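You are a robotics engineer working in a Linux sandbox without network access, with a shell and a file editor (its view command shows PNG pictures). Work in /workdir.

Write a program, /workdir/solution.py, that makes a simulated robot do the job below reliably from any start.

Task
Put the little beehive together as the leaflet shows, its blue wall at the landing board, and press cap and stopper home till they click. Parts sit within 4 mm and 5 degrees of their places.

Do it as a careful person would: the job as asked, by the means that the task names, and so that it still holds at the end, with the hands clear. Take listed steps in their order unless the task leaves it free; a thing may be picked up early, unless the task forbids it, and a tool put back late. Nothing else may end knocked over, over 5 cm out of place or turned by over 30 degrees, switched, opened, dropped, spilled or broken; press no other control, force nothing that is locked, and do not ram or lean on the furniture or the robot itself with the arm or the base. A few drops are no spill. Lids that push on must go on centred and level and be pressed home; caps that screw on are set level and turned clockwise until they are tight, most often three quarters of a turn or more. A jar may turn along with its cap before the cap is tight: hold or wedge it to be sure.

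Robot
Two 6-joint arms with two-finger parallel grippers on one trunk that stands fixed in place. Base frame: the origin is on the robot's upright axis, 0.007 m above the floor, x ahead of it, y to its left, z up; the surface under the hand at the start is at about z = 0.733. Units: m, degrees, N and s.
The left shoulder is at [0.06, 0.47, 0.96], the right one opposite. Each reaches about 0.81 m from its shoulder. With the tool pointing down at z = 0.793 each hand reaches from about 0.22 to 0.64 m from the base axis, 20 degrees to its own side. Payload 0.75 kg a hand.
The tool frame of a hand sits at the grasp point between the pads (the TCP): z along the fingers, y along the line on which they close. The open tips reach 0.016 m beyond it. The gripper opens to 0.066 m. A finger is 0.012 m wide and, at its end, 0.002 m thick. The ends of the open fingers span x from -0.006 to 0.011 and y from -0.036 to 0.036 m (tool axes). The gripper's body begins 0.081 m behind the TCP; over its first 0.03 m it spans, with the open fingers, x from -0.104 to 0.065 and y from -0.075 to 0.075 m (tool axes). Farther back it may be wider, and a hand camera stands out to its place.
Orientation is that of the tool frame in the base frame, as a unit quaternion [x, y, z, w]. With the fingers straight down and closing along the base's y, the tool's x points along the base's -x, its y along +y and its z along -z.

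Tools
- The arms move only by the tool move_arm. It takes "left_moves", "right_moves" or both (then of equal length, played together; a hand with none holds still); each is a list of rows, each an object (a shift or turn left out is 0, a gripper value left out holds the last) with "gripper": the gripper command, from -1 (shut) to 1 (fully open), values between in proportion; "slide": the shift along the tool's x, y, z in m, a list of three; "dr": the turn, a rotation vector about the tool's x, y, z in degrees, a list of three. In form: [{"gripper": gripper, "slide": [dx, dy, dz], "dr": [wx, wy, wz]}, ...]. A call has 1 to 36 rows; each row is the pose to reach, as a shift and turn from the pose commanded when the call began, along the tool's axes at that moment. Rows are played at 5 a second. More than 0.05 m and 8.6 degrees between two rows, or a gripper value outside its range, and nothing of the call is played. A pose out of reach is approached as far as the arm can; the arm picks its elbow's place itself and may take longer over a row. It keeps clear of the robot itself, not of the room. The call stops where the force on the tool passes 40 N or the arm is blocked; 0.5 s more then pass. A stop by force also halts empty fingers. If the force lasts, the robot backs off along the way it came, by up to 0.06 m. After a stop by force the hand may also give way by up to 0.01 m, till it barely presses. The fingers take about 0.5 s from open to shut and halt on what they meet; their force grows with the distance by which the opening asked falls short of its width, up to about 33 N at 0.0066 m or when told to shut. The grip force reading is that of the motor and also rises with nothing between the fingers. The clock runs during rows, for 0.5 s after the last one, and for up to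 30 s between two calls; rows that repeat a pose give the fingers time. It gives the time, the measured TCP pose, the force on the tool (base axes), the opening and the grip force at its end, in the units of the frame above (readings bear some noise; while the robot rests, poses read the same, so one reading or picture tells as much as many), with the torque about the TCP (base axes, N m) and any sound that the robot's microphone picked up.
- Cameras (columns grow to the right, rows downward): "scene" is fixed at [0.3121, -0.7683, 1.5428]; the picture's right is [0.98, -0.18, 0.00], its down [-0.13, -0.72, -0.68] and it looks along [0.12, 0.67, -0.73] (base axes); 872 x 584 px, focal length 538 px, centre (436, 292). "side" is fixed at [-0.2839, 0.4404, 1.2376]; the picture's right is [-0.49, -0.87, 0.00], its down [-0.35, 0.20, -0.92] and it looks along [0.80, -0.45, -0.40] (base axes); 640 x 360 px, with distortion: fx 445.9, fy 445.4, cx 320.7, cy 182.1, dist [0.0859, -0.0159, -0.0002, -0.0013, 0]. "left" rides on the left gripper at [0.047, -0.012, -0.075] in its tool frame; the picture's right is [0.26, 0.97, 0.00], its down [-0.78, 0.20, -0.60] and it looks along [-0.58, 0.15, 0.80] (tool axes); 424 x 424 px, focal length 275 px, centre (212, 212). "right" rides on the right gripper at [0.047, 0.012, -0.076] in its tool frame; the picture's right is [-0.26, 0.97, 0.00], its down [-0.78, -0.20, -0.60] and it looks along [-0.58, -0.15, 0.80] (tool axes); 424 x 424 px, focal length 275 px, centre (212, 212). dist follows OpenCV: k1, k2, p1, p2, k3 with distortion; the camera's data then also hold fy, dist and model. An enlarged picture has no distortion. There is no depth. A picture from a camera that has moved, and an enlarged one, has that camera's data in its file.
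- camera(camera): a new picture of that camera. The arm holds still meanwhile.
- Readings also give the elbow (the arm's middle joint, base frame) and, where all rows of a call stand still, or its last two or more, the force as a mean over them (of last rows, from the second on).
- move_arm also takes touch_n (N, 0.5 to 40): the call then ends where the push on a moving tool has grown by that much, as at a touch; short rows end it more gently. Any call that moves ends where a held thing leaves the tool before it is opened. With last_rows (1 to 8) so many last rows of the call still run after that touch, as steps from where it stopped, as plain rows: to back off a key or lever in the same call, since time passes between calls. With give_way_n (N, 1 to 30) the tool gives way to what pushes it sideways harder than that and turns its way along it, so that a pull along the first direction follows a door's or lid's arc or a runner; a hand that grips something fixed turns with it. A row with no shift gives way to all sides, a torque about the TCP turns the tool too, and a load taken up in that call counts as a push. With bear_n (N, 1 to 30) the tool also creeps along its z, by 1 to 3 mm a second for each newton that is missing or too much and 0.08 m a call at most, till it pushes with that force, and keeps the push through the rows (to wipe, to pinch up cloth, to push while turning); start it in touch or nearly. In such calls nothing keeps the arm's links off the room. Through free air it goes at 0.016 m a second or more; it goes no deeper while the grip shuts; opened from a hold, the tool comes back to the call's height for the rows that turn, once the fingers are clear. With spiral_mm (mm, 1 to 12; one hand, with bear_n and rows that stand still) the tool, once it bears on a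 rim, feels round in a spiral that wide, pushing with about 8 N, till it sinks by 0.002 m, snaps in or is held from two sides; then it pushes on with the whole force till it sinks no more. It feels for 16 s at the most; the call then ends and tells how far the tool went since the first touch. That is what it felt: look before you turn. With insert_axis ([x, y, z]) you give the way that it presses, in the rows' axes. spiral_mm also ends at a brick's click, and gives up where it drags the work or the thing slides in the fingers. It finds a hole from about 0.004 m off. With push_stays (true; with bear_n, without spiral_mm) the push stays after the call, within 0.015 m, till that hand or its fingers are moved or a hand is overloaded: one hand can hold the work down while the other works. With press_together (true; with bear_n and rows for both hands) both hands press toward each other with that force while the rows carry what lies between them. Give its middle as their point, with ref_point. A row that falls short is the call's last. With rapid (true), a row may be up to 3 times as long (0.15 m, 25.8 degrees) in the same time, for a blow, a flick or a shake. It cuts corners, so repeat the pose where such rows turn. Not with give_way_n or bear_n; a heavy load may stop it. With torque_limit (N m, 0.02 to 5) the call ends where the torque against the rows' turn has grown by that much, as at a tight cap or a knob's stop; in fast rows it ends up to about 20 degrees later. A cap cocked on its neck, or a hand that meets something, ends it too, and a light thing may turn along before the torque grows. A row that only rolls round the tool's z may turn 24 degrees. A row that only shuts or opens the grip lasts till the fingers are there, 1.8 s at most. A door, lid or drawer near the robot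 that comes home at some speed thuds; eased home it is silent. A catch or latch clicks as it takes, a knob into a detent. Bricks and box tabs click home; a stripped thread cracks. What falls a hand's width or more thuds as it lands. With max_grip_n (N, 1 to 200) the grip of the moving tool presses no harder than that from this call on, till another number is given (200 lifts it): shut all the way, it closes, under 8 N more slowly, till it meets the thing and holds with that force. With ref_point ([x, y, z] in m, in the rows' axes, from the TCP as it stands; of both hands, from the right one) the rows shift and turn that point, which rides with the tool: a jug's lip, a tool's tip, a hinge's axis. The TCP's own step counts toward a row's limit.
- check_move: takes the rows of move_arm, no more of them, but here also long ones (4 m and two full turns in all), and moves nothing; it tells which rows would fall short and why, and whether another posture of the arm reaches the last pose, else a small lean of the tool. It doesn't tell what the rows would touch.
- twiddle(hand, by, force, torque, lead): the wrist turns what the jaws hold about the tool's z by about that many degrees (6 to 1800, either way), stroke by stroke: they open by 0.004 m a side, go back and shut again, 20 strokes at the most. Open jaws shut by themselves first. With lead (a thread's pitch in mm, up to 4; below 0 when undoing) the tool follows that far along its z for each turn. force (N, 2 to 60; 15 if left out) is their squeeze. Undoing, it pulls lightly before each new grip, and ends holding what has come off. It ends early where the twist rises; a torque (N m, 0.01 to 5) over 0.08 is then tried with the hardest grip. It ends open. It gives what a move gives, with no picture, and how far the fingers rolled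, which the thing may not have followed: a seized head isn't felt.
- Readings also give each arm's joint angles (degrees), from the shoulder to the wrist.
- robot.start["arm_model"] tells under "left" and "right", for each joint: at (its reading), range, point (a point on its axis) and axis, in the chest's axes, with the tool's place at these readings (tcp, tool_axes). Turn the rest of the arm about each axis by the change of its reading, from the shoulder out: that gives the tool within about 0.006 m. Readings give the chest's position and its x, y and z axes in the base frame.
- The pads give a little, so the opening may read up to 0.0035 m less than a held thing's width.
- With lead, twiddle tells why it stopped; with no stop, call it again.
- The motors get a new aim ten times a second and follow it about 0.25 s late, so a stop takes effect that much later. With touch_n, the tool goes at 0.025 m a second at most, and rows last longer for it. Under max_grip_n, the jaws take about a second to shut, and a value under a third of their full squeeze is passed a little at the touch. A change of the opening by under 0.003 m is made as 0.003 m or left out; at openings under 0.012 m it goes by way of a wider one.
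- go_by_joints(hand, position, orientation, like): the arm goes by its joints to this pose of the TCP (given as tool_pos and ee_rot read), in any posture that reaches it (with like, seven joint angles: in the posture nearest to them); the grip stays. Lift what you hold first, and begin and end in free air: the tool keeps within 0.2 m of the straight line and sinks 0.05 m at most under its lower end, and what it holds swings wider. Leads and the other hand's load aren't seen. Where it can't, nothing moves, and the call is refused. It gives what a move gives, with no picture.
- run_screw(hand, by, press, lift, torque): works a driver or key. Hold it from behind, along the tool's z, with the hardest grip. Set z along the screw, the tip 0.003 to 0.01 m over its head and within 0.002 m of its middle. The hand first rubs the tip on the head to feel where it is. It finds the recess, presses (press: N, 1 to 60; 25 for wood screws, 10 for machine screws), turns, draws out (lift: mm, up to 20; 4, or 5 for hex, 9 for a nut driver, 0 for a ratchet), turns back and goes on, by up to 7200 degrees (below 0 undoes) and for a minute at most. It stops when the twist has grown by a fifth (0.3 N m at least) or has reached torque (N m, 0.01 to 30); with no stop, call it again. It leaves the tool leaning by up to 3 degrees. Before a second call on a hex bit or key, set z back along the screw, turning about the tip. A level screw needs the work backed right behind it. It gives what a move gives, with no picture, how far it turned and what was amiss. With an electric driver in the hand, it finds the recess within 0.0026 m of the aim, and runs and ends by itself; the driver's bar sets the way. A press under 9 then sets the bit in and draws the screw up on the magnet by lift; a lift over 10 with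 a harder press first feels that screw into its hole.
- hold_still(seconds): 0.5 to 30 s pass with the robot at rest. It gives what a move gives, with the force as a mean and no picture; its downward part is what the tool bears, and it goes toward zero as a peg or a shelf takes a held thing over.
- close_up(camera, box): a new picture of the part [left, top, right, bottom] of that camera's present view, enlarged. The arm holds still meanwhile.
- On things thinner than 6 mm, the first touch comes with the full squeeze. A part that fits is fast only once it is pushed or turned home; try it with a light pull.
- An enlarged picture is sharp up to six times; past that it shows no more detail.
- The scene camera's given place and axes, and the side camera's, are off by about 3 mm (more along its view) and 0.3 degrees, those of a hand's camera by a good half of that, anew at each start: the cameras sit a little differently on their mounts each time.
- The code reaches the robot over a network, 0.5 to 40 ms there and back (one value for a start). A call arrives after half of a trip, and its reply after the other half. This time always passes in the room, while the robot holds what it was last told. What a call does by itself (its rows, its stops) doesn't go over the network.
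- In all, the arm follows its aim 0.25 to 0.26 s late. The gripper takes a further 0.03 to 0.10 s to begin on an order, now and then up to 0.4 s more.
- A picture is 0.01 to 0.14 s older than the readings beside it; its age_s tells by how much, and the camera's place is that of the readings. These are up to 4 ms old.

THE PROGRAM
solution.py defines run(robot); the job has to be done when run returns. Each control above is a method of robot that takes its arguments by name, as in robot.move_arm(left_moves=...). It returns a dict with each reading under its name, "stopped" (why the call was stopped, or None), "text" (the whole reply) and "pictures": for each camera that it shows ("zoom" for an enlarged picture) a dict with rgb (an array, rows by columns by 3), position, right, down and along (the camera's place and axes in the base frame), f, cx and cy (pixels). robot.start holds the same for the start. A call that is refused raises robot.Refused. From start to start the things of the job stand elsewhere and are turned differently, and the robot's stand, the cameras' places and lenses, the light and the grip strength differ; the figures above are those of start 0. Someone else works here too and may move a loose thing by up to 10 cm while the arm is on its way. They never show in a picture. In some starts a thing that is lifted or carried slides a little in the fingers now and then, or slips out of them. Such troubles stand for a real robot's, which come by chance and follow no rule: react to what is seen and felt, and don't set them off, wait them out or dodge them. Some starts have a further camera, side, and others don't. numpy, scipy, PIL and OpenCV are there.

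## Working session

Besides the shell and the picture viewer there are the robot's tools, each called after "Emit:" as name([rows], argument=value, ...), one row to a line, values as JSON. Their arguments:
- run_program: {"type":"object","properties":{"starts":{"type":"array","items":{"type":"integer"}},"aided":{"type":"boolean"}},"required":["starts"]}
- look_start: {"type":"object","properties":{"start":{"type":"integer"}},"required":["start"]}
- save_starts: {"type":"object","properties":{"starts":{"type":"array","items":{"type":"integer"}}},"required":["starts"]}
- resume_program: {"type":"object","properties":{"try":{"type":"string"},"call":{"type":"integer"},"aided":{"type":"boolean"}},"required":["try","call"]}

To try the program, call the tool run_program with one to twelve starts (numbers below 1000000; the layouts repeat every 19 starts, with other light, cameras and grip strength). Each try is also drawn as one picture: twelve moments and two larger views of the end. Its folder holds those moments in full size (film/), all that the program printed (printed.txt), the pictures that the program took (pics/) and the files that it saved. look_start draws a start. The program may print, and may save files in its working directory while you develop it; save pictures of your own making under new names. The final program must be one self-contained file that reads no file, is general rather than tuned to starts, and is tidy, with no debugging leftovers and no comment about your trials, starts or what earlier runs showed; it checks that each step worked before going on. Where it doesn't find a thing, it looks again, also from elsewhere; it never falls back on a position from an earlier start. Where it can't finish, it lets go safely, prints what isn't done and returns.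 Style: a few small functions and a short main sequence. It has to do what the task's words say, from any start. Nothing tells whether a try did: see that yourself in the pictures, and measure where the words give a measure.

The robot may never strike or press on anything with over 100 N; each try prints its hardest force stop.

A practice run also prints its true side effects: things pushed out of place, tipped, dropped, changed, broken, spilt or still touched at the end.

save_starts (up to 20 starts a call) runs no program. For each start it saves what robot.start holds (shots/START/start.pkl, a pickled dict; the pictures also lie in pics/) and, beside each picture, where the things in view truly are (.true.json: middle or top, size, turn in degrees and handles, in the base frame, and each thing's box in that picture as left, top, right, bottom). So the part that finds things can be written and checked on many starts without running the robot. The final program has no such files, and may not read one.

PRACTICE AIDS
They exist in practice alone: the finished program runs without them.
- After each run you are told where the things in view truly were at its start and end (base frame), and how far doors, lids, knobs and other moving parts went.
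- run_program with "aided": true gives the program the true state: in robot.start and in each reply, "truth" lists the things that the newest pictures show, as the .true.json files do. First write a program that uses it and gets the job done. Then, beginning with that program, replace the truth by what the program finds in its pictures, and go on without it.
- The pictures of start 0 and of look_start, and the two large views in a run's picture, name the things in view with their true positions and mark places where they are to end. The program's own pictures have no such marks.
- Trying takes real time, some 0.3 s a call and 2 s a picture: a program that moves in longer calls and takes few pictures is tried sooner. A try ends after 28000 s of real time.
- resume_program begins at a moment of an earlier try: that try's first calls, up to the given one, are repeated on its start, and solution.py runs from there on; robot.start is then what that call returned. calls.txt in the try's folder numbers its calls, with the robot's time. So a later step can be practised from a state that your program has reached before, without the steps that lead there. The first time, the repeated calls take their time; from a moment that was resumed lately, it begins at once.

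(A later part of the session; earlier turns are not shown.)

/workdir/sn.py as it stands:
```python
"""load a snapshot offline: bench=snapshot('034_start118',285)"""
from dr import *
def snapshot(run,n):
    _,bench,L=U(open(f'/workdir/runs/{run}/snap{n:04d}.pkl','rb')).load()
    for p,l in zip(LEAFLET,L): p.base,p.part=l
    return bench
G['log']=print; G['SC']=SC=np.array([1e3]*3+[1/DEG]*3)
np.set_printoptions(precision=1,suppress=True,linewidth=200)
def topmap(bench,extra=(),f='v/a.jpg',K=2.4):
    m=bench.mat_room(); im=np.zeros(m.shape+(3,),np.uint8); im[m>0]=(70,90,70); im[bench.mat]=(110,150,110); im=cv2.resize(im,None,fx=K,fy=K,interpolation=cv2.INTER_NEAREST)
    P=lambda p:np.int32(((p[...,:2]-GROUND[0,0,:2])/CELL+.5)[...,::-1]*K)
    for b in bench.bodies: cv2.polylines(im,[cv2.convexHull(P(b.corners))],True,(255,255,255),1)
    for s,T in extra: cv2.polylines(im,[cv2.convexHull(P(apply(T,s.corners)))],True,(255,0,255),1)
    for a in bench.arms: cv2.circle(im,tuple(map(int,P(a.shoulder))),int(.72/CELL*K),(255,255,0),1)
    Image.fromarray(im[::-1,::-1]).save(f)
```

Emit:
run_program(starts=[208,209,210,211,212,213])

```text
start 208: the program ran to its end; ended at 1323 s after 1614 calls; force stops 0; side effects: none; picture: runs/072_start208/film.png
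truly, at the start (base frame, m): hive floor middle [0.506, 0.016, 0.8], turned -80.0 degrees; blue front wall middle [0.51, 0.35, 0.791], turned -70.0 degrees; white back wall middle [0.557, 0.367, 0.791], turned -70.0 degrees; end wall middle [0.467, 0.334, 0.791], turned -70.0 degrees; end wall middle [0.428, 0.319, 0.791], turned -70.0 degrees; yellow entrance slide middle [0.257, 0.109, 0.752], turned 30.0 degrees; green vent slide middle [0.326, 0.144, 0.736], turned 43.0 degrees; comb frame middle [0.265, 0.439, 0.781], turned -80.0 degrees; comb frame middle [0.273, 0.396, 0.781], turned -80.0 degrees; comb frame middle [0.28, 0.353, 0.781], turned -80.0 degrees; comb frame middle [0.288, 0.309, 0.781], turned -80.0 degrees; black feeder middle [0.295, 0.263, 0.781], turned -80.0 degrees; sugar slab middle [0.303, 0.218, 0.777], turned -80.0 degrees; crown board middle [0.376, -0.302, 0.744], turned -68.0 degrees; queen cage middle [0.257, 0.053, 0.768], turned -132.0 degrees; hive roof middle [0.65, -0.338, 0.767], turned -103.0 degrees
truly, at the end (base frame, m): hive floor middle [0.399, -0.282, 0.8], turned -76.0 degrees; blue front wall middle [0.351, -0.293, 0.815], turned -76.0 degrees; white back wall middle [0.474, -0.263, 0.815], turned 104.0 degrees; end wall middle [0.388, -0.18, 0.815], turned -166.0 degrees; end wall middle [0.437, -0.376, 0.815], turned -166.0 degrees; yellow entrance slide middle [0.337, -0.297, 0.803], turned -76.0 degrees; green vent slide middle [0.488, -0.259, 0.803], turned 104.0 degrees; comb frame middle [0.413, -0.278, 0.815], turned 104.0 degrees; comb frame middle [0.405, -0.243, 0.815], turned 104.0 degrees; comb frame middle [0.421, -0.311, 0.815], turned 104.0 degrees; comb frame middle [0.395, -0.21, 0.815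], turned 104.0 degrees; black feeder middle [0.43, -0.345, 0.815], turned 104.0 degrees; sugar slab middle [0.432, -0.345, 0.815], turned 104.0 degrees; crown board middle [0.412, -0.278, 0.869], turned -76.0 degrees; queen cage middle [0.408, -0.262, 0.846], turned 153.0 degrees; hive roof middle [0.412, -0.278, 0.89], turned 104.0 degrees
the fingers missed the white wall
the stopper does not go in
The hive is put together.

start 209: the program ran to its end; ended at 1443 s after 1699 calls; force stops 0; side effects: none; picture: runs/072_start209/film.png
truly, at the start (base frame, m): hive floor middle [0.588, -0.032, 0.812], turned -81.0 degrees; blue front wall middle [0.584, 0.265, 0.803], turned -83.0 degrees; white back wall middle [0.634, 0.272, 0.803], turned -83.0 degrees; end wall middle [0.539, 0.26, 0.803], turned -83.0 degrees; end wall middle [0.497, 0.254, 0.803], turned -83.0 degrees; yellow entrance slide middle [0.432, -0.069, 0.764], turned -85.0 degrees; green vent slide middle [0.382, -0.2, 0.748], turned 178.0 degrees; comb frame middle [0.338, 0.377, 0.793], turned -81.0 degrees; comb frame middle [0.345, 0.333, 0.793], turned -81.0 degrees; comb frame middle [0.352, 0.29, 0.793], turned -81.0 degrees; comb frame middle [0.359, 0.247, 0.793], turned -81.0 degrees; black feeder middle [0.366, 0.2, 0.793], turned -81.0 degrees; sugar slab middle [0.373, 0.155, 0.789], turned -81.0 degrees; crown board middle [0.467, -0.388, 0.756], turned -95.0 degrees; queen cage middle [0.439, 0.104, 0.78], turned 11.0 degrees; hive roof middle [0.695, -0.36, 0.779], turned -91.0 degrees
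truly, at the end (base frame, m): hive floor middle [0.473, -0.31, 0.812], turned -87.0 degrees; blue front wall middle [0.424, -0.312, 0.827], turned -87.0 degrees; white back wall middle [0.55, -0.305, 0.827], turned 93.0 degrees; end wall middle [0.482, -0.208, 0.827], turned -177.0 degrees; end wall middle [0.492, -0.41, 0.827], turned 3.0 degrees; yellow entrance slide middle [0.41, -0.312, 0.815], turned -87.0 degrees; green vent slide middle [0.564, -0.304, 0.815], turned 93.0 degrees; comb frame middle [0.486, -0.308, 0.827], turned -87.0 degrees; comb frame middle [0.485, -0.273, 0.827], turned 93.0 degrees; comb frame middle [0.49, -0.343, 0.827], turned 93.0 degrees; comb frame middle [0.484, -0.238, 0.827], turned 93.0 degrees; black feeder middle [0.491, -0.378, 0.827], turned -87.0 degrees; sugar slab middle [0.493, -0.378, 0.827], turned -87.0 degrees; crown board middle [0.488, -0.308, 0.881], turned -87.0 degrees; queen cage middle [0.487, -0.29, 0.858], turned -123.0 degrees; hive roof middle [0.488, -0.308, 0.902], turned 93.0 degrees
the roof is not where it was
The hive is put together.

start 210: the program ran to its end; ended at 1919 s after 1741 calls; force stops 0; side effects: none; picture: runs/072_start210/film.png
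truly, at the start (base frame, m): hive floor middle [0.597, 0.237, 0.816], turned -86.0 degrees; blue front wall middle [0.569, 0.512, 0.807], turned -70.0 degrees; white back wall middle [0.616, 0.529, 0.807], turned -70.0 degrees; end wall middle [0.526, 0.496, 0.807], turned -70.0 degrees; end wall middle [0.487, 0.482, 0.807], turned -70.0 degrees; yellow entrance slide middle [0.383, -0.024, 0.752], turned 63.0 degrees; green vent slide middle [0.479, 0.088, 0.752], turned -163.0 degrees; comb frame middle [0.299, 0.531, 0.797], turned -70.0 degrees; comb frame middle [0.314, 0.49, 0.797], turned -70.0 degrees; comb frame middle [0.329, 0.449, 0.797], turned -70.0 degrees; comb frame middle [0.345, 0.407, 0.797], turned -70.0 degrees; black feeder middle [0.361, 0.363, 0.797], turned -70.0 degrees; sugar slab middle [0.377, 0.32, 0.793], turned -70.0 degrees; crown board middle [0.471, -0.195, 0.76], turned -97.0 degrees; queen cage middle [0.457, 0.179, 0.784], turned 165.0 degrees; hive roof middle [0.646, -0.07, 0.783], turned -77.0 degrees
truly, at the end (base frame, m): hive floor middle [0.488, 0.211, 0.816], turned -60.0 degrees; blue front wall middle [0.446, 0.186, 0.831], turned -60.0 degrees; white back wall middle [0.555, 0.249, 0.831], turned 120.0 degrees; end wall middle [0.45, 0.305, 0.831], turned 30.0 degrees; end wall middle [0.551, 0.13, 0.831], turned 30.0 degrees; yellow entrance slide middle [0.433, 0.179, 0.819], turned -60.0 degrees; green vent slide middle [0.568, 0.257, 0.819], turned 120.0 degrees; comb frame middle [0.502, 0.218, 0.831], turned -60.0 degrees; comb frame middle [0.483, 0.248, 0.831], turned 120.0 degrees; comb frame middle [0.519, 0.187, 0.831], turned 120.0 degrees; comb frame middle [0.466, 0.278, 0.831], turned 120.0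 degrees; black feeder middle [0.537, 0.157, 0.831], turned -60.0 degrees; sugar slab middle [0.535, 0.155, 0.831], turned -60.0 degrees; crown board middle [0.502, 0.218, 0.885], turned -60.0 degrees; queen cage middle [0.492, 0.233, 0.862], turned 68.0 degrees; hive roof middle [0.5, 0.219, 0.906], turned -60.0 degrees
stopped in row 9 (right hand): the arm was blocked; the commanded pose is now the measured one
stopped in row 9 (right hand): the arm was blocked; the commanded pose is now the measured one
stopped in row 7 (right hand): the arm was blocked; the commanded pose is now the measured one
the fingers do not get round the frame
The hive is put together.

start 211: the program ran to its end; ended at 1143 s after 1367 calls; force stops 1, the hardest at 52 N; side effects: none; picture: runs/072_start211/film.png
truly, at the start (base frame, m): hive floor middle [0.547, -0.325, 0.803], turned 78.0 degrees; blue front wall middle [0.633, -0.023, 0.794], turned -88.0 degrees; white back wall middle [0.683, -0.022, 0.794], turned -88.0 degrees; end wall middle [0.587, -0.025, 0.794], turned -88.0 degrees; end wall middle [0.545, -0.026, 0.794], turned -88.0 degrees; yellow entrance slide middle [0.344, -0.403, 0.739], turned 160.0 degrees; green vent slide middle [0.415, -0.266, 0.739], turned -98.0 degrees; comb frame middle [0.407, 0.186, 0.784], turned -95.0 degrees; comb frame middle [0.403, 0.142, 0.784], turned -95.0 degrees; comb frame middle [0.4, 0.098, 0.784], turned -95.0 degrees; comb frame middle [0.396, 0.055, 0.784], turned -95.0 degrees; black feeder middle [0.392, 0.008, 0.784], turned -95.0 degrees; sugar slab middle [0.388, -0.038, 0.779], turned -95.0 degrees; crown board middle [0.336, -0.582, 0.747], turned -98.0 degrees; queen cage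 middle [0.472, -0.154, 0.77], turned 105.0 degrees; hive roof middle [0.527, -0.672, 0.769], turned -103.0 degrees
truly, at the end (base frame, m): hive floor middle [0.547, -0.325, 0.803], turned 78.0 degrees; blue front wall middle [0.596, -0.336, 0.818], turned 78.0 degrees; white back wall middle [0.473, -0.309, 0.818], turned -102.0 degrees; end wall middle [0.513, -0.421, 0.818], turned 168.0 degrees; end wall middle [0.556, -0.224, 0.818], turned 168.0 degrees; yellow entrance slide middle [0.61, -0.338, 0.805], turned 78.0 degrees; green vent slide middle [0.458, -0.306, 0.805], turned -102.0 degrees; comb frame middle [0.519, -0.39, 0.818], turned -102.0 degrees; comb frame middle [0.542, -0.288, 0.818], turned -102.0 degrees; comb frame middle [0.526, -0.356, 0.818], turned -102.0 degrees; comb frame middle [0.535, -0.322, 0.818], turned -102.0 degrees; black feeder middle [0.551, -0.254, 0.818], turned -102.0 degrees; sugar slab middle [0.55, -0.255, 0.817], turned -102.0 degrees; crown board middle [0.534, -0.322, 0.872], turned 77.0 degrees; queen cage middle [0.529, -0.34, 0.848], turned 111.0 degrees; hive roof middle [0.534, -0.323, 0.892], turned 78.0 degrees
stopped in row 8 (right hand): the force on the tool passed its limit at 52 N (the readings are from after the stop); the commanded pose is now the measured one
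The hive is put together.

start 212: the program ran to its end; ended at 1357 s after 1614 calls; force stops 0; side effects: none; picture: runs/072_start212/film.png
truly, at the start (base frame, m): hive floor middle [0.564, -0.085, 0.81], turned -106.0 degrees; blue front wall middle [0.655, 0.182, 0.801], turned -95.0 degrees; white back wall middle [0.705, 0.178, 0.801], turned -95.0 degrees; end wall middle [0.609, 0.186, 0.801], turned -95.0 degrees; end wall middle [0.568, 0.19, 0.801], turned -95.0 degrees; yellow entrance slide middle [0.406, -0.113, 0.746], turned 157.0 degrees; green vent slide middle [0.331, -0.03, 0.788], turned -98.0 degrees; comb frame middle [0.483, 0.328, 0.791], turned -104.0 degrees; comb frame middle [0.472, 0.285, 0.791], turned -104.0 degrees; comb frame middle [0.461, 0.243, 0.791], turned -104.0 degrees; comb frame middle [0.45, 0.2, 0.791], turned -104.0 degrees; black feeder middle [0.556, 0.422, 0.785], turned -48.0 degrees; sugar slab middle [0.427, 0.11, 0.786], turned -104.0 degrees; crown board middle [0.293, -0.352, 0.754], turned -103.0 degrees; queen cage middle [0.275, -0.206, 0.777], turned 87.0 degrees; hive roof middle [0.519, -0.394, 0.776], turned -131.0 degrees
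truly, at the end (base frame, m): hive floor middle [0.489, -0.332, 0.81], turned -135.0 degrees; blue front wall middle [0.455, -0.297, 0.825], turned -135.0 degrees; white back wall middle [0.543, -0.386, 0.825], turned 45.0 degrees; end wall middle [0.571, -0.271, 0.825], turned 135.0 degrees; end wall middle [0.427, -0.413, 0.825], turned -45.0 degrees; yellow entrance slide middle [0.445, -0.287, 0.812], turned -135.0 degrees; green vent slide middle [0.553, -0.397, 0.812], turned 45.0 degrees; comb frame middle [0.549, -0.293, 0.825], turned 44.0 degrees; comb frame middle [0.475, -0.367, 0.825], turned -135.0 degrees; comb frame middle [0.524, -0.317, 0.825], turned -135.0 degrees; comb frame middle [0.498, -0.341, 0.825], turned -136.0 degrees; black feeder middle [0.45, -0.391, 0.825], turned 45.0 degrees; sugar slab middle [0.451, -0.39, 0.824], turned -135.0 degrees; crown board middle [0.5, -0.342, 0.879], turned -135.0 degrees; queen cage middle [0.513, -0.329, 0.855], turned 91.0 degrees; hive roof middle [0.5, -0.342, 0.899], turned -136.0 degrees
the fingers do not get round the wall rack
The hive is put together.

start 213: the program ran to its end; ended at 1318 s after 1578 calls; force stops 0; side effects: none; picture: runs/072_start213/film.png
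truly, at the start (base frame, m): hive floor middle [0.557, -0.064, 0.813], turned -86.0 degrees; blue front wall middle [0.606, 0.207, 0.804], turned -78.0 degrees; white back wall middle [0.655, 0.218, 0.804], turned -78.0 degrees; end wall middle [0.561, 0.197, 0.804], turned -78.0 degrees; end wall middle [0.52, 0.188, 0.804], turned -78.0 degrees; yellow entrance slide middle [0.451, -0.142, 0.748], turned 97.0 degrees; green vent slide middle [0.377, -0.229, 0.748], turned 148.0 degrees; comb frame middle [0.376, 0.353, 0.794], turned -86.0 degrees; comb frame middle [0.379, 0.309, 0.794], turned -86.0 degrees; comb frame middle [0.382, 0.265, 0.794], turned -86.0 degrees; comb frame middle [0.385, 0.221, 0.794], turned -86.0 degrees; black feeder middle [0.388, 0.175, 0.794], turned -86.0 degrees; sugar slab middle [0.391, 0.129, 0.789], turned -86.0 degrees; crown board middle [0.406, -0.411, 0.757], turned -90.0 degrees; queen cage middle [0.713, -0.127, 0.78], turned 139.0 degrees; hive roof middle [0.639, -0.433, 0.779], turned 169.0 degrees
truly, at the end (base frame, m): hive floor middle [0.43, -0.388, 0.813], turned -81.0 degrees; blue front wall middle [0.381, -0.395, 0.828], turned -81.0 degrees; white back wall middle [0.506, -0.374, 0.828], turned 99.0 degrees; end wall middle [0.427, -0.286, 0.828], turned -171.0 degrees; end wall middle [0.461, -0.485, 0.828], turned 9.0 degrees; yellow entrance slide middle [0.367, -0.398, 0.815], turned -81.0 degrees; green vent slide middle [0.52, -0.372, 0.815], turned 99.0 degrees; comb frame middle [0.445, -0.384, 0.828], turned -80.0 degrees; comb frame middle [0.439, -0.351, 0.828], turned -80.0 degrees; comb frame middle [0.451, -0.419, 0.828], turned -80.0 degrees; comb frame middle [0.433, -0.316, 0.828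], turned -81.0 degrees; black feeder middle [0.456, -0.454, 0.828], turned -80.0 degrees; sugar slab middle [0.456, -0.454, 0.827], turned -80.0 degrees; crown board middle [0.444, -0.384, 0.882], turned -81.0 degrees; queen cage middle [0.441, -0.367, 0.858], turned 9.0 degrees; hive roof middle [0.443, -0.386, 0.902], turned 99.0 degrees
the floor is not where it was
the cage has shifted in the fingers
The hive is put together.
```

```bash
cd /workdir; cmp solution.py old/final_070.py && echo same; cat st.py; for s in 208 209 210 211 212 213; do ls runs/072_start$s | head -8 | tr '\n' ' '; echo; done
```

```text
same
"""how far racks/holder ended from their start"""
from sn import *
import sys
for d in sorted(glob.glob(f'runs/{sys.argv[1]}_*')):
    S=sorted(glob.glob(d+'/snap*')); a,b=[snapshot(d[5:],int(s[-8:-4])) for s in (S[0],S[-1])]
    print(d[5:],*[f"{n} {np.linalg.norm(x.middle-y.middle)*1e3:.0f}mm {apart(x.T,y.T)[1]:.0f}deg;" for n in STANDS[1:] for x,y in zip(a.named(n),b.named(n))])
calls.txt film film.png pics printed.txt solution.py 
calls.txt film film.png pics printed.txt solution.py 
calls.txt film film.png pics printed.txt solution.py 
calls.txt film film.png pics printed.txt solution.py 
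calls.txt film film.png pics printed.txt solution.py 
calls.txt film film.png pics printed.txt solution.py 
```

View /workdir/runs/072_start212/film.png

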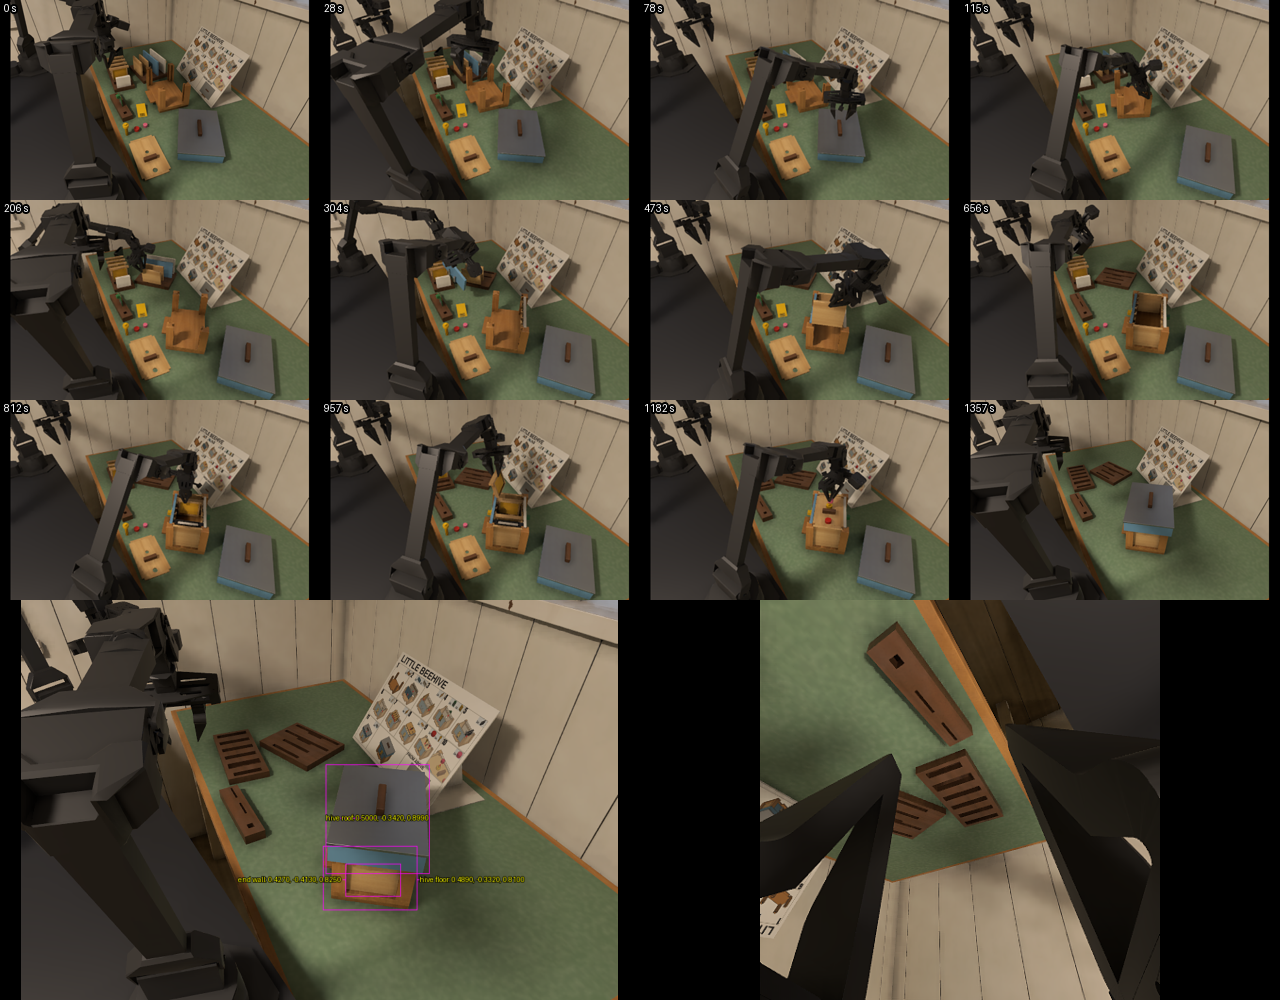

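```bash
cd /workdir && cat src/l_main.py && ls runs/072_start212/film | head -20 && ls runs/072_start212/pics | grep scene | sed -n '1,2p;$p' && ls runs/072_start212/pics | tail -6
```

```text
# ---------------------------------------------------------------- the job

def free_hand(bench, arm):
    """After a mishap: finds out whether a hand still has its part, and gets it clear of things."""
    part = arm.held
    if part:
        arm.grip(0)
        if arm.clicked:
            part.base = bench.floor
        if arm.gap > 0.8 and part.base is arm:
            lift_clear(bench, arm, 96)
            return locate(bench, part, swings(arm, arm.hold))
        arm.held = None
        if part.base is arm:
            bench.lose(part)
    if arm.shut or clearance(bench, arm, backward(arm.shoulder, arm.T[None]))[0] < 15 * MM:
        let_go(bench, arm, part)
    if arm.T[2, 3] < bench.table.T[2, 3] + 0.18:
        lift_clear(bench, arm, 96)


def recover(bench):
    for arm in sorted(bench.arms, key=lambda arm: arm.held is not None):
        free_hand(bench, arm)
    take_stock(bench)


def persist(bench, step, *arguments):
    """Does a step, and after each mishap sorts things out and tries it again; tells whether it got done."""
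    for attempt in range(12):
        bench.wary = attempt < 8
        try:
            if attempt:
                recover(bench)
            step(bench, *arguments)
            return True
        except Exception as trouble:
            print(trouble)
    return False


def empty_hands(bench, wanted=None):
    """Puts down what the hands hold, but for the wanted part."""
    for arm in bench.arms:
        if arm.held not in (None, wanted) and not set_aside(bench, arm.held, footprint(HIVE, [bench.floor.T]), bench.floor.T):
            raise Trouble(f"there is no room for the {arm.held.name}")


def fill(bench, place):
    """Gets a part of the right kind into a place of the hive."""
    spare = [part for part in bench.named(place.name) if all(part is not other.part for other in LEAFLET)]
    if not spare:
        raise Trouble(f"the {place.name} is not to be seen")
    place.base = bench.floor
    part = max(spare, key=lambda part: (part.base is place.base, part.base in bench.arms, not part.base, part.middle[0]))
    if not place.holds(part) or place.clicks and not any(arm.clicked for arm in bench.arms):
        empty_hands(bench, part)
        for body in bench.loose():
            face_arms(bench, body)
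        bring_hive(bench, part, place)
        bring_part(bench, part)
        set_in(bench, fetch(bench, part, place), place)
    place.part, part.base, bench.urgency = part, place.base, 1
    for arm in bench.arms:
        arm.clicked = False


def stand_back(bench):
    for arm in bench.arms:
        park(bench, arm)


def run(robot):
    bench = Bench(robot)
    if persist(bench, survey):
        for place in LEAFLET:
            if not persist(bench, fill, place):
                break
    for step in (empty_hands, put_rack_back, stand_back):
        persist(bench, step)
    missing = [place.name for place in LEAFLET if not place.part]
    print("Not fitted: " + ", ".join(missing) if missing else "The hive is put together.")
00_0s.png
01_28s.png
02_78s.png
03_115s.png
04_206s.png
05_304s.png
06_473s.png
07_656s.png
08_812s.png
09_957s.png
10_1182s.png
11_1357s.png
000_scene.json
000_scene.png
004_scene.png
996_zoom.json
996_zoom.png
997_right.json
997_right.png
998_zoom.json
998_zoom.png
```

```bash
cd /workdir && cat src/k_dragging.py
```

```text
# ---------------------------------------------------------------- drawing things within reach

FOOTING = {"floor": 115, "wall rack": 90, "roof": 120}  # how far the friction under a thing reaches from its middle (mm)
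OUT_OF_REACH, PULL_COST, BARRED, STEPS = 25, 3, 500, 26
SLANTS = (10, 18, 25, 32, 38)  # how far the fingers may lean that drag the rack by a wall
COURSES = np.exp(1j * np.arange(0, 360, 5) * DEG)


def wrists(tools):
    return tools[..., :3, 3] - HAND_LENGTH * tools[..., :3, 2]


@functools.cache
def placing_needs(place):
    """Where over the floor a wrist may be to set a part in, and at what cost."""
    part, grasps = Body(place.name, SHAPES[place.name], np.eye(4)), grasps_of(place.name)
    hive = [Body("floor", SHAPES["floor"], np.eye(4))]
    hive += [Body(done.name, SHAPES[done.name], done.seats[0]) for done in LEAFLET[:LEAFLET.index(place)]]
    hands, options = hand_balls(grasps.width + 5), []
    for seat in place.seats[:2]:
        cost = grasps.price + slant_cost(part, grasps.T, seat) + nearness_cost(placed(shift(z=place.drop) @ seat @ grasps.T, hands), hive)
        options.append(np.c_[wrists(shift(z=place.entry + HOVER) @ seat @ grasps.T), cost][cost < cost.min() + 5])
    return np.unique(np.vstack(options).round(3), axis=0)


def picking_needs(bench, part, ground, options=None, chosen=True):
    """Where over its ground a wrist may be to pinch a part, and at what cost."""
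    grasps, needs = grasps_of(part.name), []
    for degrees, price in options or leans(part):
        k = np.isfinite(grasps.spans(degrees)) & chosen
        tools, hands = part.T @ grasps.askew(degrees)[k], hand_balls(grasps.spans(degrees)[k] + 8)
        cost = nearness_cost(placed(tools, hands), [bench.table, *(b for b in bench.group(ground) if b is not part)])
        cost += 2 * price + grasps.price[k] + twist_cost(part, grasps.T[k], tools) * (not options) + 4 * (1 + tools[:, 2, 2]) ** 2
        needs.append(np.c_[wrists(inv(ground.T) @ tools), cost][cost < 2 * OUT_OF_REACH])
    return np.unique(np.vstack(needs).round(3), axis=0)


def reach_cost(arms, needs, poses):
    """For each pose of a level ground, how hard it is for the arms to meet all these needs."""
    if len(poses) > 2000:
        return np.concatenate([reach_cost(arms, needs, half) for half in np.array_split(poses, 2)])
    shoulders = np.array([arm.shoulder for arm in arms]) - poses[:, None, :3, 3]
    shoulders, total = np.float32(shoulders @ poses[:, :3, :3]), 0
    for options in map(np.float32, needs):
        at = options[:, :3]
        span = np.sqrt((shoulders ** 2).sum(2)[..., None] + (at ** 2).sum(1) - 2 * shoulders @ at.T)
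        span += 2.3 * np.maximum(shoulders[:1, :, 2:] - at[:, 2] + 0.02, 0) ** 2  # the upper arm does not go below the level
        over = np.maximum(span - 0.545, 0)
        total += (options[:, 3] + np.where(span < 0.592, (over / 0.028) ** 2, OUT_OF_REACH + 300 * (over - 0.04))).min((1, 2), initial=1e4)
    return total


class Handle:
    """A place by which an arm can drag a thing, with all its grips and the cost of taking each of them now."""

    def __init__(self, bench, ground, arm, part, options, costs, here):
        grasps = grasps_of(part.name)
        self.arm, self.part, self.point = arm, part, (inv(ground.T) @ part.T @ grasps.at[here.argmax()])[:3, 3]
        fitting = np.isfinite([grasps.spans(lean) for lean, _ in options]) & here
        self.costs, self.grips = costs[fitting], [(k, options[j][0]) for j, k in zip(*np.nonzero(fitting))]
        self.holds = np.vstack([inv(ground.T) @ part.T @ grasps.askew(lean)[k] for (lean, _), k in zip(options, fitting)])
        self.needs = picking_needs(bench, part, ground, options, here)
        self.ground, self.footing = ground, FOOTING[ground.name] * MM
        self.friction = 0.8 * sum(HEFT.get(body.name, 0) for body in bench.group(ground))
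        self.toil = PULL_COST + (self.point - ground.shape.middle)[2] / (60 * MM)
        self.hooked = part is ground and self.point[2] > ground.shape.high[2]  # with the shut fingers at the end of a pocket
        self.inward = (np.clip(self.point, ground.shape.low, ground.shape.high) - self.point) * [1, 1, 0]  # for a push
        if self.hooked:
            self.inward = np.array([np.copysign(28, self.point[0]), 0, -13]) * MM

    def tipping(self, courses):
        """How hard a wall has to be held down, for the force with which it is drawn along its pocket."""
        x, _, z = self.point
        return racked(self.part) * np.abs(courses.real) * (z - 20 * MM) / (self.part.shape.high[0] - np.sign(courses.real) * x)

    @property
    def awkward(self):
        """What a step costs on each of the courses, as the thing itself has them."""
        angle = lambda way: np.abs(np.angle(COURSES * (way @ [1, -1j, 0]))) / DEG
        return (np.interp(angle(self.ground.shape.middle - self.point), (0, 90), (0.3, 0))
                + np.interp(angle(self.inward) * self.inward.any() / (1 + 2 * self.hooked), (15, 32, 33), (0, 0.6, BARRED))
                + np.interp(self.tipping(COURSES), (0.35, 1, 1.01), (0, 1.6, BARRED)))

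    def stiff(self):
        """The same handle, with the wrist keeping the thing from turning as it would."""
        handle = copy.copy(self)
        handle.footing, handle.toil = 2.5 * self.footing, self.toil + PULL_COST
        return handle

    def like(self, other):
        return self.footing == other.footing and np.allclose(self.point, other.point)

    def reaches(self, arm, poses, obstacles):
        """Which grips an arm can have at which poses of the thing."""
        postures = backward(arm.shoulder, poses @ self.holds[:, None])
        clear = np.isfinite(strain(postures))
        clear[clear] = room(arm.balls(postures[clear], 30), obstacles) > 8 * MM
        return clear

    def best_grip(self, bench, poses, obstacles):
        """How many of these poses the best grip reaches, how many all grips of both arms reach, and that grip."""
        own, others = [self.reaches(arm, poses, obstacles) for arm in (self.arm, bench.other(self.arm))]
        reached = np.cumprod(own, 1).sum(1)
        best = np.argmin(self.costs + (reached < len(poses)) * PULL_COST + 10 / (reached + 0.01))
        return reached[best], np.cumprod((own | others).sum(0) > 2).sum(), (self, *self.grips[best])


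def drag_handles(bench, ground):
    """The best places by which a thing can be dragged."""
    parts, found = [body for body in bench.group(ground) if body.name.endswith(("floor", "roof", "wall", "rack", "board"))], []
    for part, arm in itertools.product(parts, bench.arms):
        options, places = [(degrees, price / 3) for degrees, price in leans(part)], grasps_of(part.name).at[:, :3, 3]
        if racked(part):
            options = [(int(sign * slant - lean_of(part)), (slant - SLANTS[0]) / 4) for slant in SLANTS for sign in (-1, 1)]
        costs = np.array([pick_costs(bench, arm, part, 0, [option])[0] for option in options])
        for here in (places == np.unique(places, axis=0)[:, None]).all(2):
            found.append((costs[:, here].min(), arm, part, options, costs, here))
    handles = [Handle(bench, ground, *rest) for cost, *rest in sorted(found, key=first)[:14 if parts[1:] else 24] if np.isfinite(cost)]
    handles += [handle.stiff() for handle in handles if racked(handle.part) and handle.point[1] < -80 * MM]
    return [handle for handle in handles if handle.friction < 4 or not handle.hooked]


def spots(poses, points):
    """Where over the table these points of a stack of frames are, as complex numbers."""
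    return ((poses[..., :2, :3] @ points[..., None])[..., 0] + poses[..., :2, 3]) @ [1, 1j]


def pivots(point, yaws):
    """Turns about the upright through a point."""
    return np.array([pose(point) @ turn("z", yaw) @ pose(-point) for yaw in yaws])


def drawn(ground, footings, poses, points, steps):
    """The poses that a thing comes to when a point of it is drawn by a short step."""
    hand = spots(poses, points)
    lever = hand - spots(poses, ground.shape.centre)
    swing = (lever.conj() * steps).imag / (footings ** 2 + np.abs(lever) ** 2)
    origin, M = hand * (1 - np.exp(1j * swing)) + steps, np.zeros_like(poses) + np.eye(4)
    M[..., :3, :3], M[..., 0, 3], M[..., 1, 3] = about("z", swing), origin.real, origin.imag
    return M @ poses


def trail(handle, point, goal):
    """The poses that a thing goes through when a point of it is drawn straight to a spot."""
    poses = [handle.ground.T]
    for left in (3, 2, 1):
        poses.append(drawn(handle.ground, handle.footing, poses[-1], point, (goal - spots(poses[-1], point)) / left))
    return np.array(poses)


class Hindrances:
    """The things on the table and the mat's edge (None), as a dragged thing meets them, with the price of each."""

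    def __init__(self, bench, ground, movable):
        self.rim = outline(ground.shape, ground.T)
        self.bodies = [None, *(body for body in bench.resting(*bench.group(ground)) if not body.base)]
        maps = [distances(footprint(body.shape, [body.T])) if body else bench.mat_room() for body in self.bodies]
        self.maps = np.int8(np.clip(np.stack(maps, -1), -99, 99))
        self.prices = np.array([3 + min(least_pick_cost(bench, body), BARRED) + (body.shape.radius / (38 * MM)) ** 2
                                if body in movable else BARRED for body in self.bodies])
        self.elbow_room = [40 if body in movable and body.shape.radius < 0.1 else 0 for body in self.bodies]
        self.at_first = np.maximum(self.gaps(ground.T), np.where(self.prices < 8, 14, -99))

    def gaps(self, poses):
        return self.maps[cells(placed(np.float32(poses), self.rim))].min(-2)

    def met(self, poses, step):
        """Which of them are in the way to these poses, and which would be too near if the thing stayed there."""
        gaps = self.gaps(poses)
        return gaps < np.minimum(self.at_first - 4 + step / 2, 12), gaps < np.minimum(self.at_first - 4, self.elbow_room)


def spread_drags(bench, ground, handles, hindrances):
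    """Grows the ways to drag a thing step by step. Gives for each pose its handle, its way, its cost and what has to go."""
    choice = np.repeat(np.arange(len(handles)), 12)
    poses, course = np.tile(ground.T, (len(choice), 1, 1)), np.arange(len(choice)) * 30 * DEG
    struck, ways = np.zeros((len(choice), 1), bool), np.zeros((len(choice), STEPS), int)
    points, footings, awkward, toil = map(np.array, zip(*((h.point, h.footing, h.awkward, h.toil) for h in handles)))
    toil, effort, seen = toil[choice], np.zeros(len(choice)), np.zeros(0)
    for step in range(STEPS):
        k = np.repeat(np.arange(len(choice)), 12000 // max(len(choice), 1))
        choice, course, effort, ways = choice[k], course[k] + bench.random.normal(0, 0.35, len(k)), effort[k], ways[k]
        poses = drawn(ground, footings[choice], poses[k], points[choice], 15 * MM * np.exp(1j * course))
        middles, (passing, staying) = spots(poses, ground.shape.middle), hindrances.met(poses, step)
        yaws, struck = np.arctan2(poses[:, 1, 0], poses[:, 0, 0]), struck[k] | passing
        toil = toil[k] + 0.1 + 0.04 * step + awkward[choice, np.int32(np.rint((course - yaws) / (5 * DEG))) % len(COURSES)]
        prices = struck @ hindrances.prices
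        marks = np.c_[middles.real, middles.imag, yaws, course, choice, prices] / [0.01, 0.01, 0.08, 1.5, 1, 5]
        marks = np.rint(marks) @ 200.0 ** np.arange(6)
        k = np.argsort(toil + 0.3 * effort)
        k = k[np.unique(marks[k], return_index=True)[1]]
        k = bench.random.permutation(k[(prices[k] + toil[k] < BARRED) & ~np.isin(marks[k], seen)])[:4000]
        for j, handle in enumerate(handles):
            mine = k[choice[k] == j]
            effort[mine] = np.maximum(effort[mine], reach_cost(bench.arms, [handle.needs], poses[mine]))
        k = k[effort[k] < OUT_OF_REACH]
        choice, course, effort, ways, poses, struck, toil = (values[k] for values in (choice, course, effort, ways, poses, struck, toil))
        ways[:, step:], seen = len(seen) + np.arange(len(k))[:, None], np.r_[seen, marks[k]]
        yield poses, choice, ways, toil + 0.3 * effort + (struck | staying[k]) @ hindrances.prices, struck | staying[k]


def later_pick_cost(bench, part, site):
    """How hard a part will be to pick up once the hive stands at this site."""
    later, part = copy.copy(bench), copy.copy(part)
    later.bodies = [Body("hive", HIVE, site), *(body for body in bench.bodies if body.name not in ("floor", part.name))]
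    face_arms(later, part)
    return least_pick_cost(later, part)


class Goal:
    """What a thing is dragged for: a quick estimate of what its poses cost, and a check of the pose that it has."""

    def __init__(self, ground, estimate, enough, check=lambda: 0):
        self.ground, self.estimate, self.enough, self.check = ground, estimate, enough, check

    def cost(self, bench, T):
        group, now = bench.group(self.ground), self.ground.T
        move(group, T)
        checked = self.check()
        move(group, now)
        return max(checked, self.estimate(T[None])[0])


def plan_drag(bench, goal, movable):
    """The best way to drag a thing; None if there is no need or no gain.

    Gives the first grip, the poses of the whole way, how many of them that grip reaches, and the loose things in the way.
    """
    ground, now = goal.ground, goal.cost(bench, goal.ground.T)
    if now * bench.urgency < goal.enough or not (handles := drag_handles(bench, ground)):
        return None
    hindrances = Hindrances(bench, ground, movable)
    poses, choice, ways, cost, struck = map(np.concatenate, zip(*spread_drags(bench, ground, handles, hindrances)))
    cost, after = cost / bench.urgency, goal.estimate(poses)
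    near = lambda k: np.linalg.norm((poses - poses[k])[:, :2, ::3] * [0.15, 1], axis=(1, 2)) < 22 * MM
    for _ in range(120):
        if (cost + after).min(initial=now) >= 0.9 * now:
            break
        end = np.argmin(cost + after)
        way, loose = np.unique(ways[end]), list(itertools.compress(hindrances.bodies, struck[end]))
        obstacles, alike = [TRUNK, *bench.resting(*bench.group(ground), *loose)], filter(handles[choice[end]].like, handles)
        reached, covered, grip = max((handle.best_grip(bench, poses[way], obstacles) for handle in alike), key=first)
        if (stuck := max(covered, reached) if reached > 1 else reached) < len(way):
            cost[(near(way[stuck])[ways] if stuck > 2 else ways == way[stuck]).any(1) & (choice == choice[end])] = np.inf
        elif (truly := goal.cost(bench, poses[end])) > after[end] + 2:
            after = np.maximum(after, truly * near(end))
        else:
            log('   drag plan', ground.name, 'merit %.1f from %.1f' % (truly, now), offset(ground.T, poses[end])[[0, 1, 5]] * SC[[0, 1, 5]], reached, 'of', len(way), 'try', _, len(poses), [b.name for b in loose])
            return grip, poses[way], reached, loose
    return None


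def pull(handle, way, holds, lead):
    """Takes a thing through some poses by the first of the holds that reaches; gives its likely pose and the joints' next lead."""
    arm, point = handle.arm, apply(holds[0], PINCH * MM)
    start, (begin, end) = spots(arm.T, PINCH * MM), spots(way[[0, -1]], point)
    tools = pose(np.array([(start - begin).real, (start - begin).imag, 0])) @ way[1:] @ holds[:, None]
    tools = tools[np.argmin(np.maximum(np.linalg.norm(wrists(tools) - arm.shoulder, axis=2).max(1), 0.59))]
    slid = np.diff(spots(way[[0, -1]], handle.ground.shape.centre))[0]
    push = handle.friction * slid / np.sqrt(abs(slid * (end - begin)))
    press = 2 * handle.hooked + 0.5 * handle.tipping(push / (way[0, :2, 0] @ [1, 1j]))
    short = arm.haul(tools, np.array([push.real, push.imag, -press]), lead)
    return trail(handle, point, begin + spots(arm.T, PINCH * MM) - start)[-1], np.clip(0.8 * lead + 0.7 * short, -2 * DEG, 2 * DEG)


def ease_back(bench, arm, wall, k, tool):
    """Takes the hand back with a wall that may have tipped up in its pocket; if the wall has come out, the hand keeps it."""
    arm.glide(tool, 4, free=False)
    seats = [leaning(wall, degrees) for degrees in (-8, 0, 8)]
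    look_among(bench, wall, swings(arm, grasps_of(wall.name).T[k]), seats)
    if np.greater(apart(wall.T, seats[1]), (10, 24)).any():
        seize(arm, wall, k)
        raise Trouble(f"the {wall.name} has come out of the rack")


def drag(bench, grip, poses):
    """Pinches a thing and draws it over the mat by stages, looking after each; the wrist turns along with it."""
    (handle, k, lean), lead = grip, 0
    arm, part, ground = handle.arm, handle.part, handle.ground
    park(bench, bench.other(arm))
    slant = lean_of(part) + lean if racked(part) else lean
    pinch(bench, arm, part, k, lean)
    slants = np.linspace(np.copysign(SLANTS[0], slant), slant, 6) - lean_of(part) if racked(part) else np.linspace(0, slant, 6)
    holds = inv(ground.T) @ part.T @ np.array([grasps_of(part.name).askew(degrees)[k] for degrees in slants])
    holds = pose(0.7 * handle.inward) @ holds
    point = apply(holds[0], PINCH * MM)
    if handle.hooked:
        arm.glide(ground.T @ holds[0], 5, free=False)
    slips = [*pivots(point, (0, -5, 5)), *(shift(y=y) for y in (-15, 15, 30) if racked(part))]
    for done, goal in enumerate(poses[:0:-3][::-1] if len(poses) > 1 else poses):
        way = trail(handle, point, spots(goal, point))
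        spare = room(placed(way, ground.shape.balls), bench.resting(*bench.group(ground)), 7 * MM)
        if done and (spare.min() < spare[0] - 3 * MM or apart(way[-1], goal)[1] > 15):
            break
        T, lead = pull(handle, way, holds, lead)
        locate(bench, ground, [*(T @ slip for slip in slips), *way[:2]])
        log('   stage', offset(way[0], way[-1])[[0, 1, 5]] * SC[[0, 1, 5]], 'went', offset(way[0], ground.T)[[0, 1, 5]] * SC[[0, 1, 5]], 'footing', handle.footing, 'crept', (apply(inv(ground.T) @ arm.T, PINCH * MM) - point) * 1e3)
        crept = (apply(inv(ground.T) @ arm.T, PINCH * MM) - point) * [1, not racked(part), 1]
        if np.linalg.norm(crept) > (22 if handle.inward.any() else 9) * MM:
            if racked(part):
                ease_back(bench, arm, part, k, pose(-ground.T[:3, :3] @ crept) @ arm.T)
            break
    let_go(bench, arm, part)
    locate(bench, ground, [ground.T @ slip for slip in slips])
    log('   DRAGGED', offset(poses[-1], ground.T) * SC)


# ---------------------------------------------------------------- making room

def free_seats(bench, arm, part, attitude, swept):
    """Poses on the bare mat, clear of the swept area and apart from each other, that suit a part, with their costs."""
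    taken = np.any([footprint(body.shape, [body.T]) for body in bench.resting(part)], 0)
    spare = np.minimum(np.minimum(distances(swept) - 10, distances(taken)), bench.mat_room() - 15 + part.shape.radius / (6 * MM))
    turned = [bench.table.T @ turn("z", heading(part.T @ inv(attitude)) + yaw) @ attitude for yaw in range(-90, 91, 15)]
    seats = (np.array([pose(spot) for spot in GROUND[::4, ::4][spare[::4, ::4] > 20]])[:, None] @ turned).reshape(-1, 4, 4)
    gap = spare[cells(placed(np.float32(seats), outline(part.shape, attitude)))].min(1)
    few = bench.random.permutation(np.nonzero(gap > 12)[0])[:3000]
    seats, gap, model = seats[few], gap[few], Body(part.name, part.shape, turned[0])
    cost = reach_cost([arm], [picking_needs(bench, model, bench.table)], seats @ inv(model.T) @ bench.table.T)
    cost += (np.maximum(50 - gap, 0) / 25) ** 2 + np.linalg.norm((seats - part.T) * [0.3, 0.3, 0.3, 4], axis=(1, 2))
    for _ in range(30):
        if cost.min(initial=np.inf) < 15:
            k = cost.argmin()
            yield cost[k], seats[k]
            cost[np.linalg.norm((seats - seats[k]) * ([part.shape.radius / 2] * 3 + [1]), axis=(1, 2)) < 40 * MM] = np.inf


def possible_holds(bench, arm, part):
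    """The holds that an arm can get on a part, from the table or by hand-overs, with their widths and costs."""
    grasps, holder = grasps_of(part.name), part.base
    if holder not in bench.arms:
        return grasps.T, grasps.width, pick_costs(bench, arm, part)[0]
    costs = HAND_OVER_COST * (1 + len(part.misses)) + grasps.beside(holder.hold, holder.gap)
    if arm is not holder:
        return grasps.T, grasps.width, costs
    costs = HAND_OVER_COST + (costs[:, None] + grasps.pairs).min(0)
    return np.vstack([[arm.hold], grasps.T]), np.r_[arm.gap, grasps.width], np.r_[0, costs]


def resting_attitudes(bench, part):
    """How a part may be put on the table, each with its cost; at the worst, as it hangs in the hand."""
    attitudes = [(max(lying(part.shape), key=lambda T: T[2, :3] @ part.T[2, :3]), 0), (attitudes_of(part.name, fallen=False)[0], 0)]
    if part.base in bench.arms:
        hanging = Body(part.name, part.shape, turn("y", 180) @ inv(part.base.hold))
        attitudes.append((pose(-np.r_[hanging.middle[:2], hanging.corners[:, 2].min()]) @ hanging.T, 20))
    return attitudes


def waiting_place(bench, part, swept, site):
    """The spot on the table from which a part can best be fetched later, with the cost of putting it there."""
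    best, held = (np.inf, None), part.base in bench.arms
    builder = min(bench.arms, key=lambda arm: np.linalg.norm(arm.shoulder - site[:3, 3]))
    for arm in sorted(bench.arms, key=lambda arm: (arm is not part.base, arm is not builder)):
        holds, widths, picks = possible_holds(bench, arm, part)
        picks += HAND_OVER_COST * (arm is not builder)
        few = picks < picks.min() + (20 if held else 6)
        for attitude, price in resting_attitudes(bench, part):
            for cost, seat in free_seats(bench, arm, part, attitude, swept):
                if cost + price + picks.min() < best[0]:
                    place = Place(part.name, [seat], entry=10)
                    cost += price + (picks[few] + place_costs(bench, arm, part, place, holds[few], widths[few])[0]).min()
                    if cost < best[0]:
                        later = later_pick_cost(bench, Body(part.name, part.shape, seat), site)
                        best = min(best, (cost + (min(later, BARRED) if held else later), place), key=first)
    return best


def set_aside(bench, part, swept, site):
    """Gets a loose thing out of the swept area and out of the hive's shadow; tells whether it was moved."""
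    cost, place = waiting_place(bench, part, swept, site)
    if part.name == "roof" and not part.base and cost > 8:
        goal, away = picking_goal(bench, part, site), distances(swept)
        overlap = lambda poses: np.maximum(20 - away[cells(placed(np.float32(poses), outline(part.shape, part.T)))].min(1), 0)
        if bring(bench, Goal(part, lambda poses: goal.estimate(poses) + 2 * overlap(poses), 10, goal.check), swept):
            return True
    if place:
        put_down(bench, fetch(bench, part, place), place)
    return place is not None


def fetch_hemmed_in(bench, swept, site):
    """Moves the loose parts that would be much harder to get at once the hive stands at this site."""
    for part in bench.loose():
        if part.middle[0] < TRUNK.shape.high[0]:
            bring_part(bench, part)
        if later_pick_cost(bench, part, site) > least_pick_cost(bench, part) + 5:
            set_aside(bench, part, swept, site)


def bring(bench, goal, reserved=False, pulls=8):
    """Drags a thing, in as many pulls as are of use, to where its pose has the least cost; tells whether it was moved."""
    ground, movable, moved = goal.ground, bench.loose(), False
    for _ in range(pulls):
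        if not (plan := plan_drag(bench, goal, movable)):
            break
        grip, poses, reached, loose = plan
        swept, site = footprint(ground.shape, poses) | reserved, poses[-1] if ground is bench.floor else bench.floor.T
        for part in sorted(loose, key=lambda body: (body.shape.radius < 0.1, body.name == "roof", least_pick_cost(bench, body))):
            if not set_aside(bench, part, swept, site):
                movable.remove(part)
                break
        else:
            if ground is bench.floor:
                fetch_hemmed_in(bench, swept, site)
            drag(bench, grip, poses[:reached])
            moved = True
    return moved


def picking_goal(bench, ground, site):
    """To get at the roof, or at all the walls in their rack, with the hive at this site."""
    parts = bench.group(ground)[1:] or [ground]
    needs = [picking_needs(bench, part, ground) for part in parts]
    ground.home = ground.T if ground.home is None else ground.home
    bother = lambda poses: racked(parts[0]) * np.interp(straying(ground, poses), (0, 0.3, 20), (0, 4, 10))
    return Goal(ground, lambda poses: reach_cost(bench.arms, needs, poses) + bother(poses), 10,
                lambda: sum(min(later_pick_cost(bench, part, site), OUT_OF_REACH) for part in parts))


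def rack_way(bench):
    """A map of where the wall rack would be drawn if the hive were out of the way."""
    without = copy.copy(bench)
    without.bodies = bench.resting(bench.floor)
    plans = [plan_drag(without, picking_goal(without, rack, np.eye(4)), without.loose()) for rack in bench.named("wall rack")]
    return footprint(SHAPES["wall rack"], [T for plan in plans if plan for T in plan[1]])


def shadow_cost(bench, part):
    """Gives a quick estimate, for poses of the hive, of how much they add to the cost of picking up a part."""
    without, grasps, options = copy.copy(bench), grasps_of(part.name), [(2 * OUT_OF_REACH, distances(bench.mat & False))]
    without.bodies = bench.resting(*bench.group(bench.floor))
    face_arms(without, part)
    for arm in bench.arms:
        costs, leans = pick_costs(without, arm, part)
        for k in np.argsort(costs)[:min(np.isfinite(costs).sum(), 30):2]:
            tools = part.T @ grasps.askew(leans[k])[k] @ [np.eye(4), shift(z=-50)]
            balls = arm.balls(backward(arm.shoulder, tools), grasps.width[k] + 8).reshape(-1, 4)
            balls, covered = balls[balls[:, 2] - balls[:, 3] < bench.table.T[2, 3] + HIVE.high[2]], np.zeros_like(bench.mat, np.uint8)
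            for row, column, radius in zip(*cells(balls), balls[:, 3]):
                cv2.circle(covered, (int(column), int(row)), int(radius / CELL), 1, -1)
            options.append((costs[k], distances(covered > 0)))
    ends = lambda poses: cells(placed(poses, np.array([(-40, 0, 0, 0), (40, 0, 0, 0)]) * MM))
    least = min(map(first, options))
    return lambda poses: np.min([cost + np.maximum(122 - away[ends(poses)].min(1), 0) for cost, away in options], 0) - least


def bring_hive(bench, part, place):
    """Sees to it that the arms get to the hive's empty places, this one above all, and to the parts round it."""
    floor, needs = bench.floor, [placing_needs(empty) for empty in LEAFLET if not empty.part]
    begun = len(bench.group(floor)) > 1
    shadows = [shadow_cost(bench, body) for body in bench.loose() if (body is part or not begun) and least_pick_cost(bench, body) > 10]
    reach = lambda poses: 1.5 * reach_cost(bench.arms, needs, poses) + sum(shadow(poses) for shadow in shadows)
    check = lambda: 2 * min(OUT_OF_REACH, *map(np.min, onward_costs(bench, part, place, 0).values()))
    if begun:
        bring(bench, Goal(floor, reach, 1.8 * OUT_OF_REACH, check))
    else:
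        away = distances(rack_way(bench))
        bring(bench, Goal(floor, lambda poses: reach(poses) + np.maximum(160 - away[cells(poses[:, :3, 3])], 0) / 2, 26, check))
        fetch_hemmed_in(bench, footprint(floor.shape, [floor.T]), floor.T)


def straying(body, poses):
    """By how much these poses of a thing that is no part of the hive lie too far from where it stood."""
    away = np.linalg.norm((poses - body.home) @ np.r_[body.shape.middle, 1], axis=1) / (30 * MM)
    turned = np.linalg.norm((poses - body.home)[:, :2, 0], axis=1) / (18 * DEG)
    return np.linalg.norm(np.maximum([away, turned], 1) - 1, axis=0)


def put_rack_back(bench):
    """Slides the emptied wall rack back to where it stood."""
    for rack in bench.named("wall rack"):
        if rack.home is not None:
            bring(bench, Goal(rack, lambda poses: np.interp(straying(rack, poses), (0, 0.3, 20), (0, 25, 300)), 24), pulls=14)
            if straying(rack, rack.T[None])[0] > 0.6:
                print("The wall rack is not back where it stood.")
```

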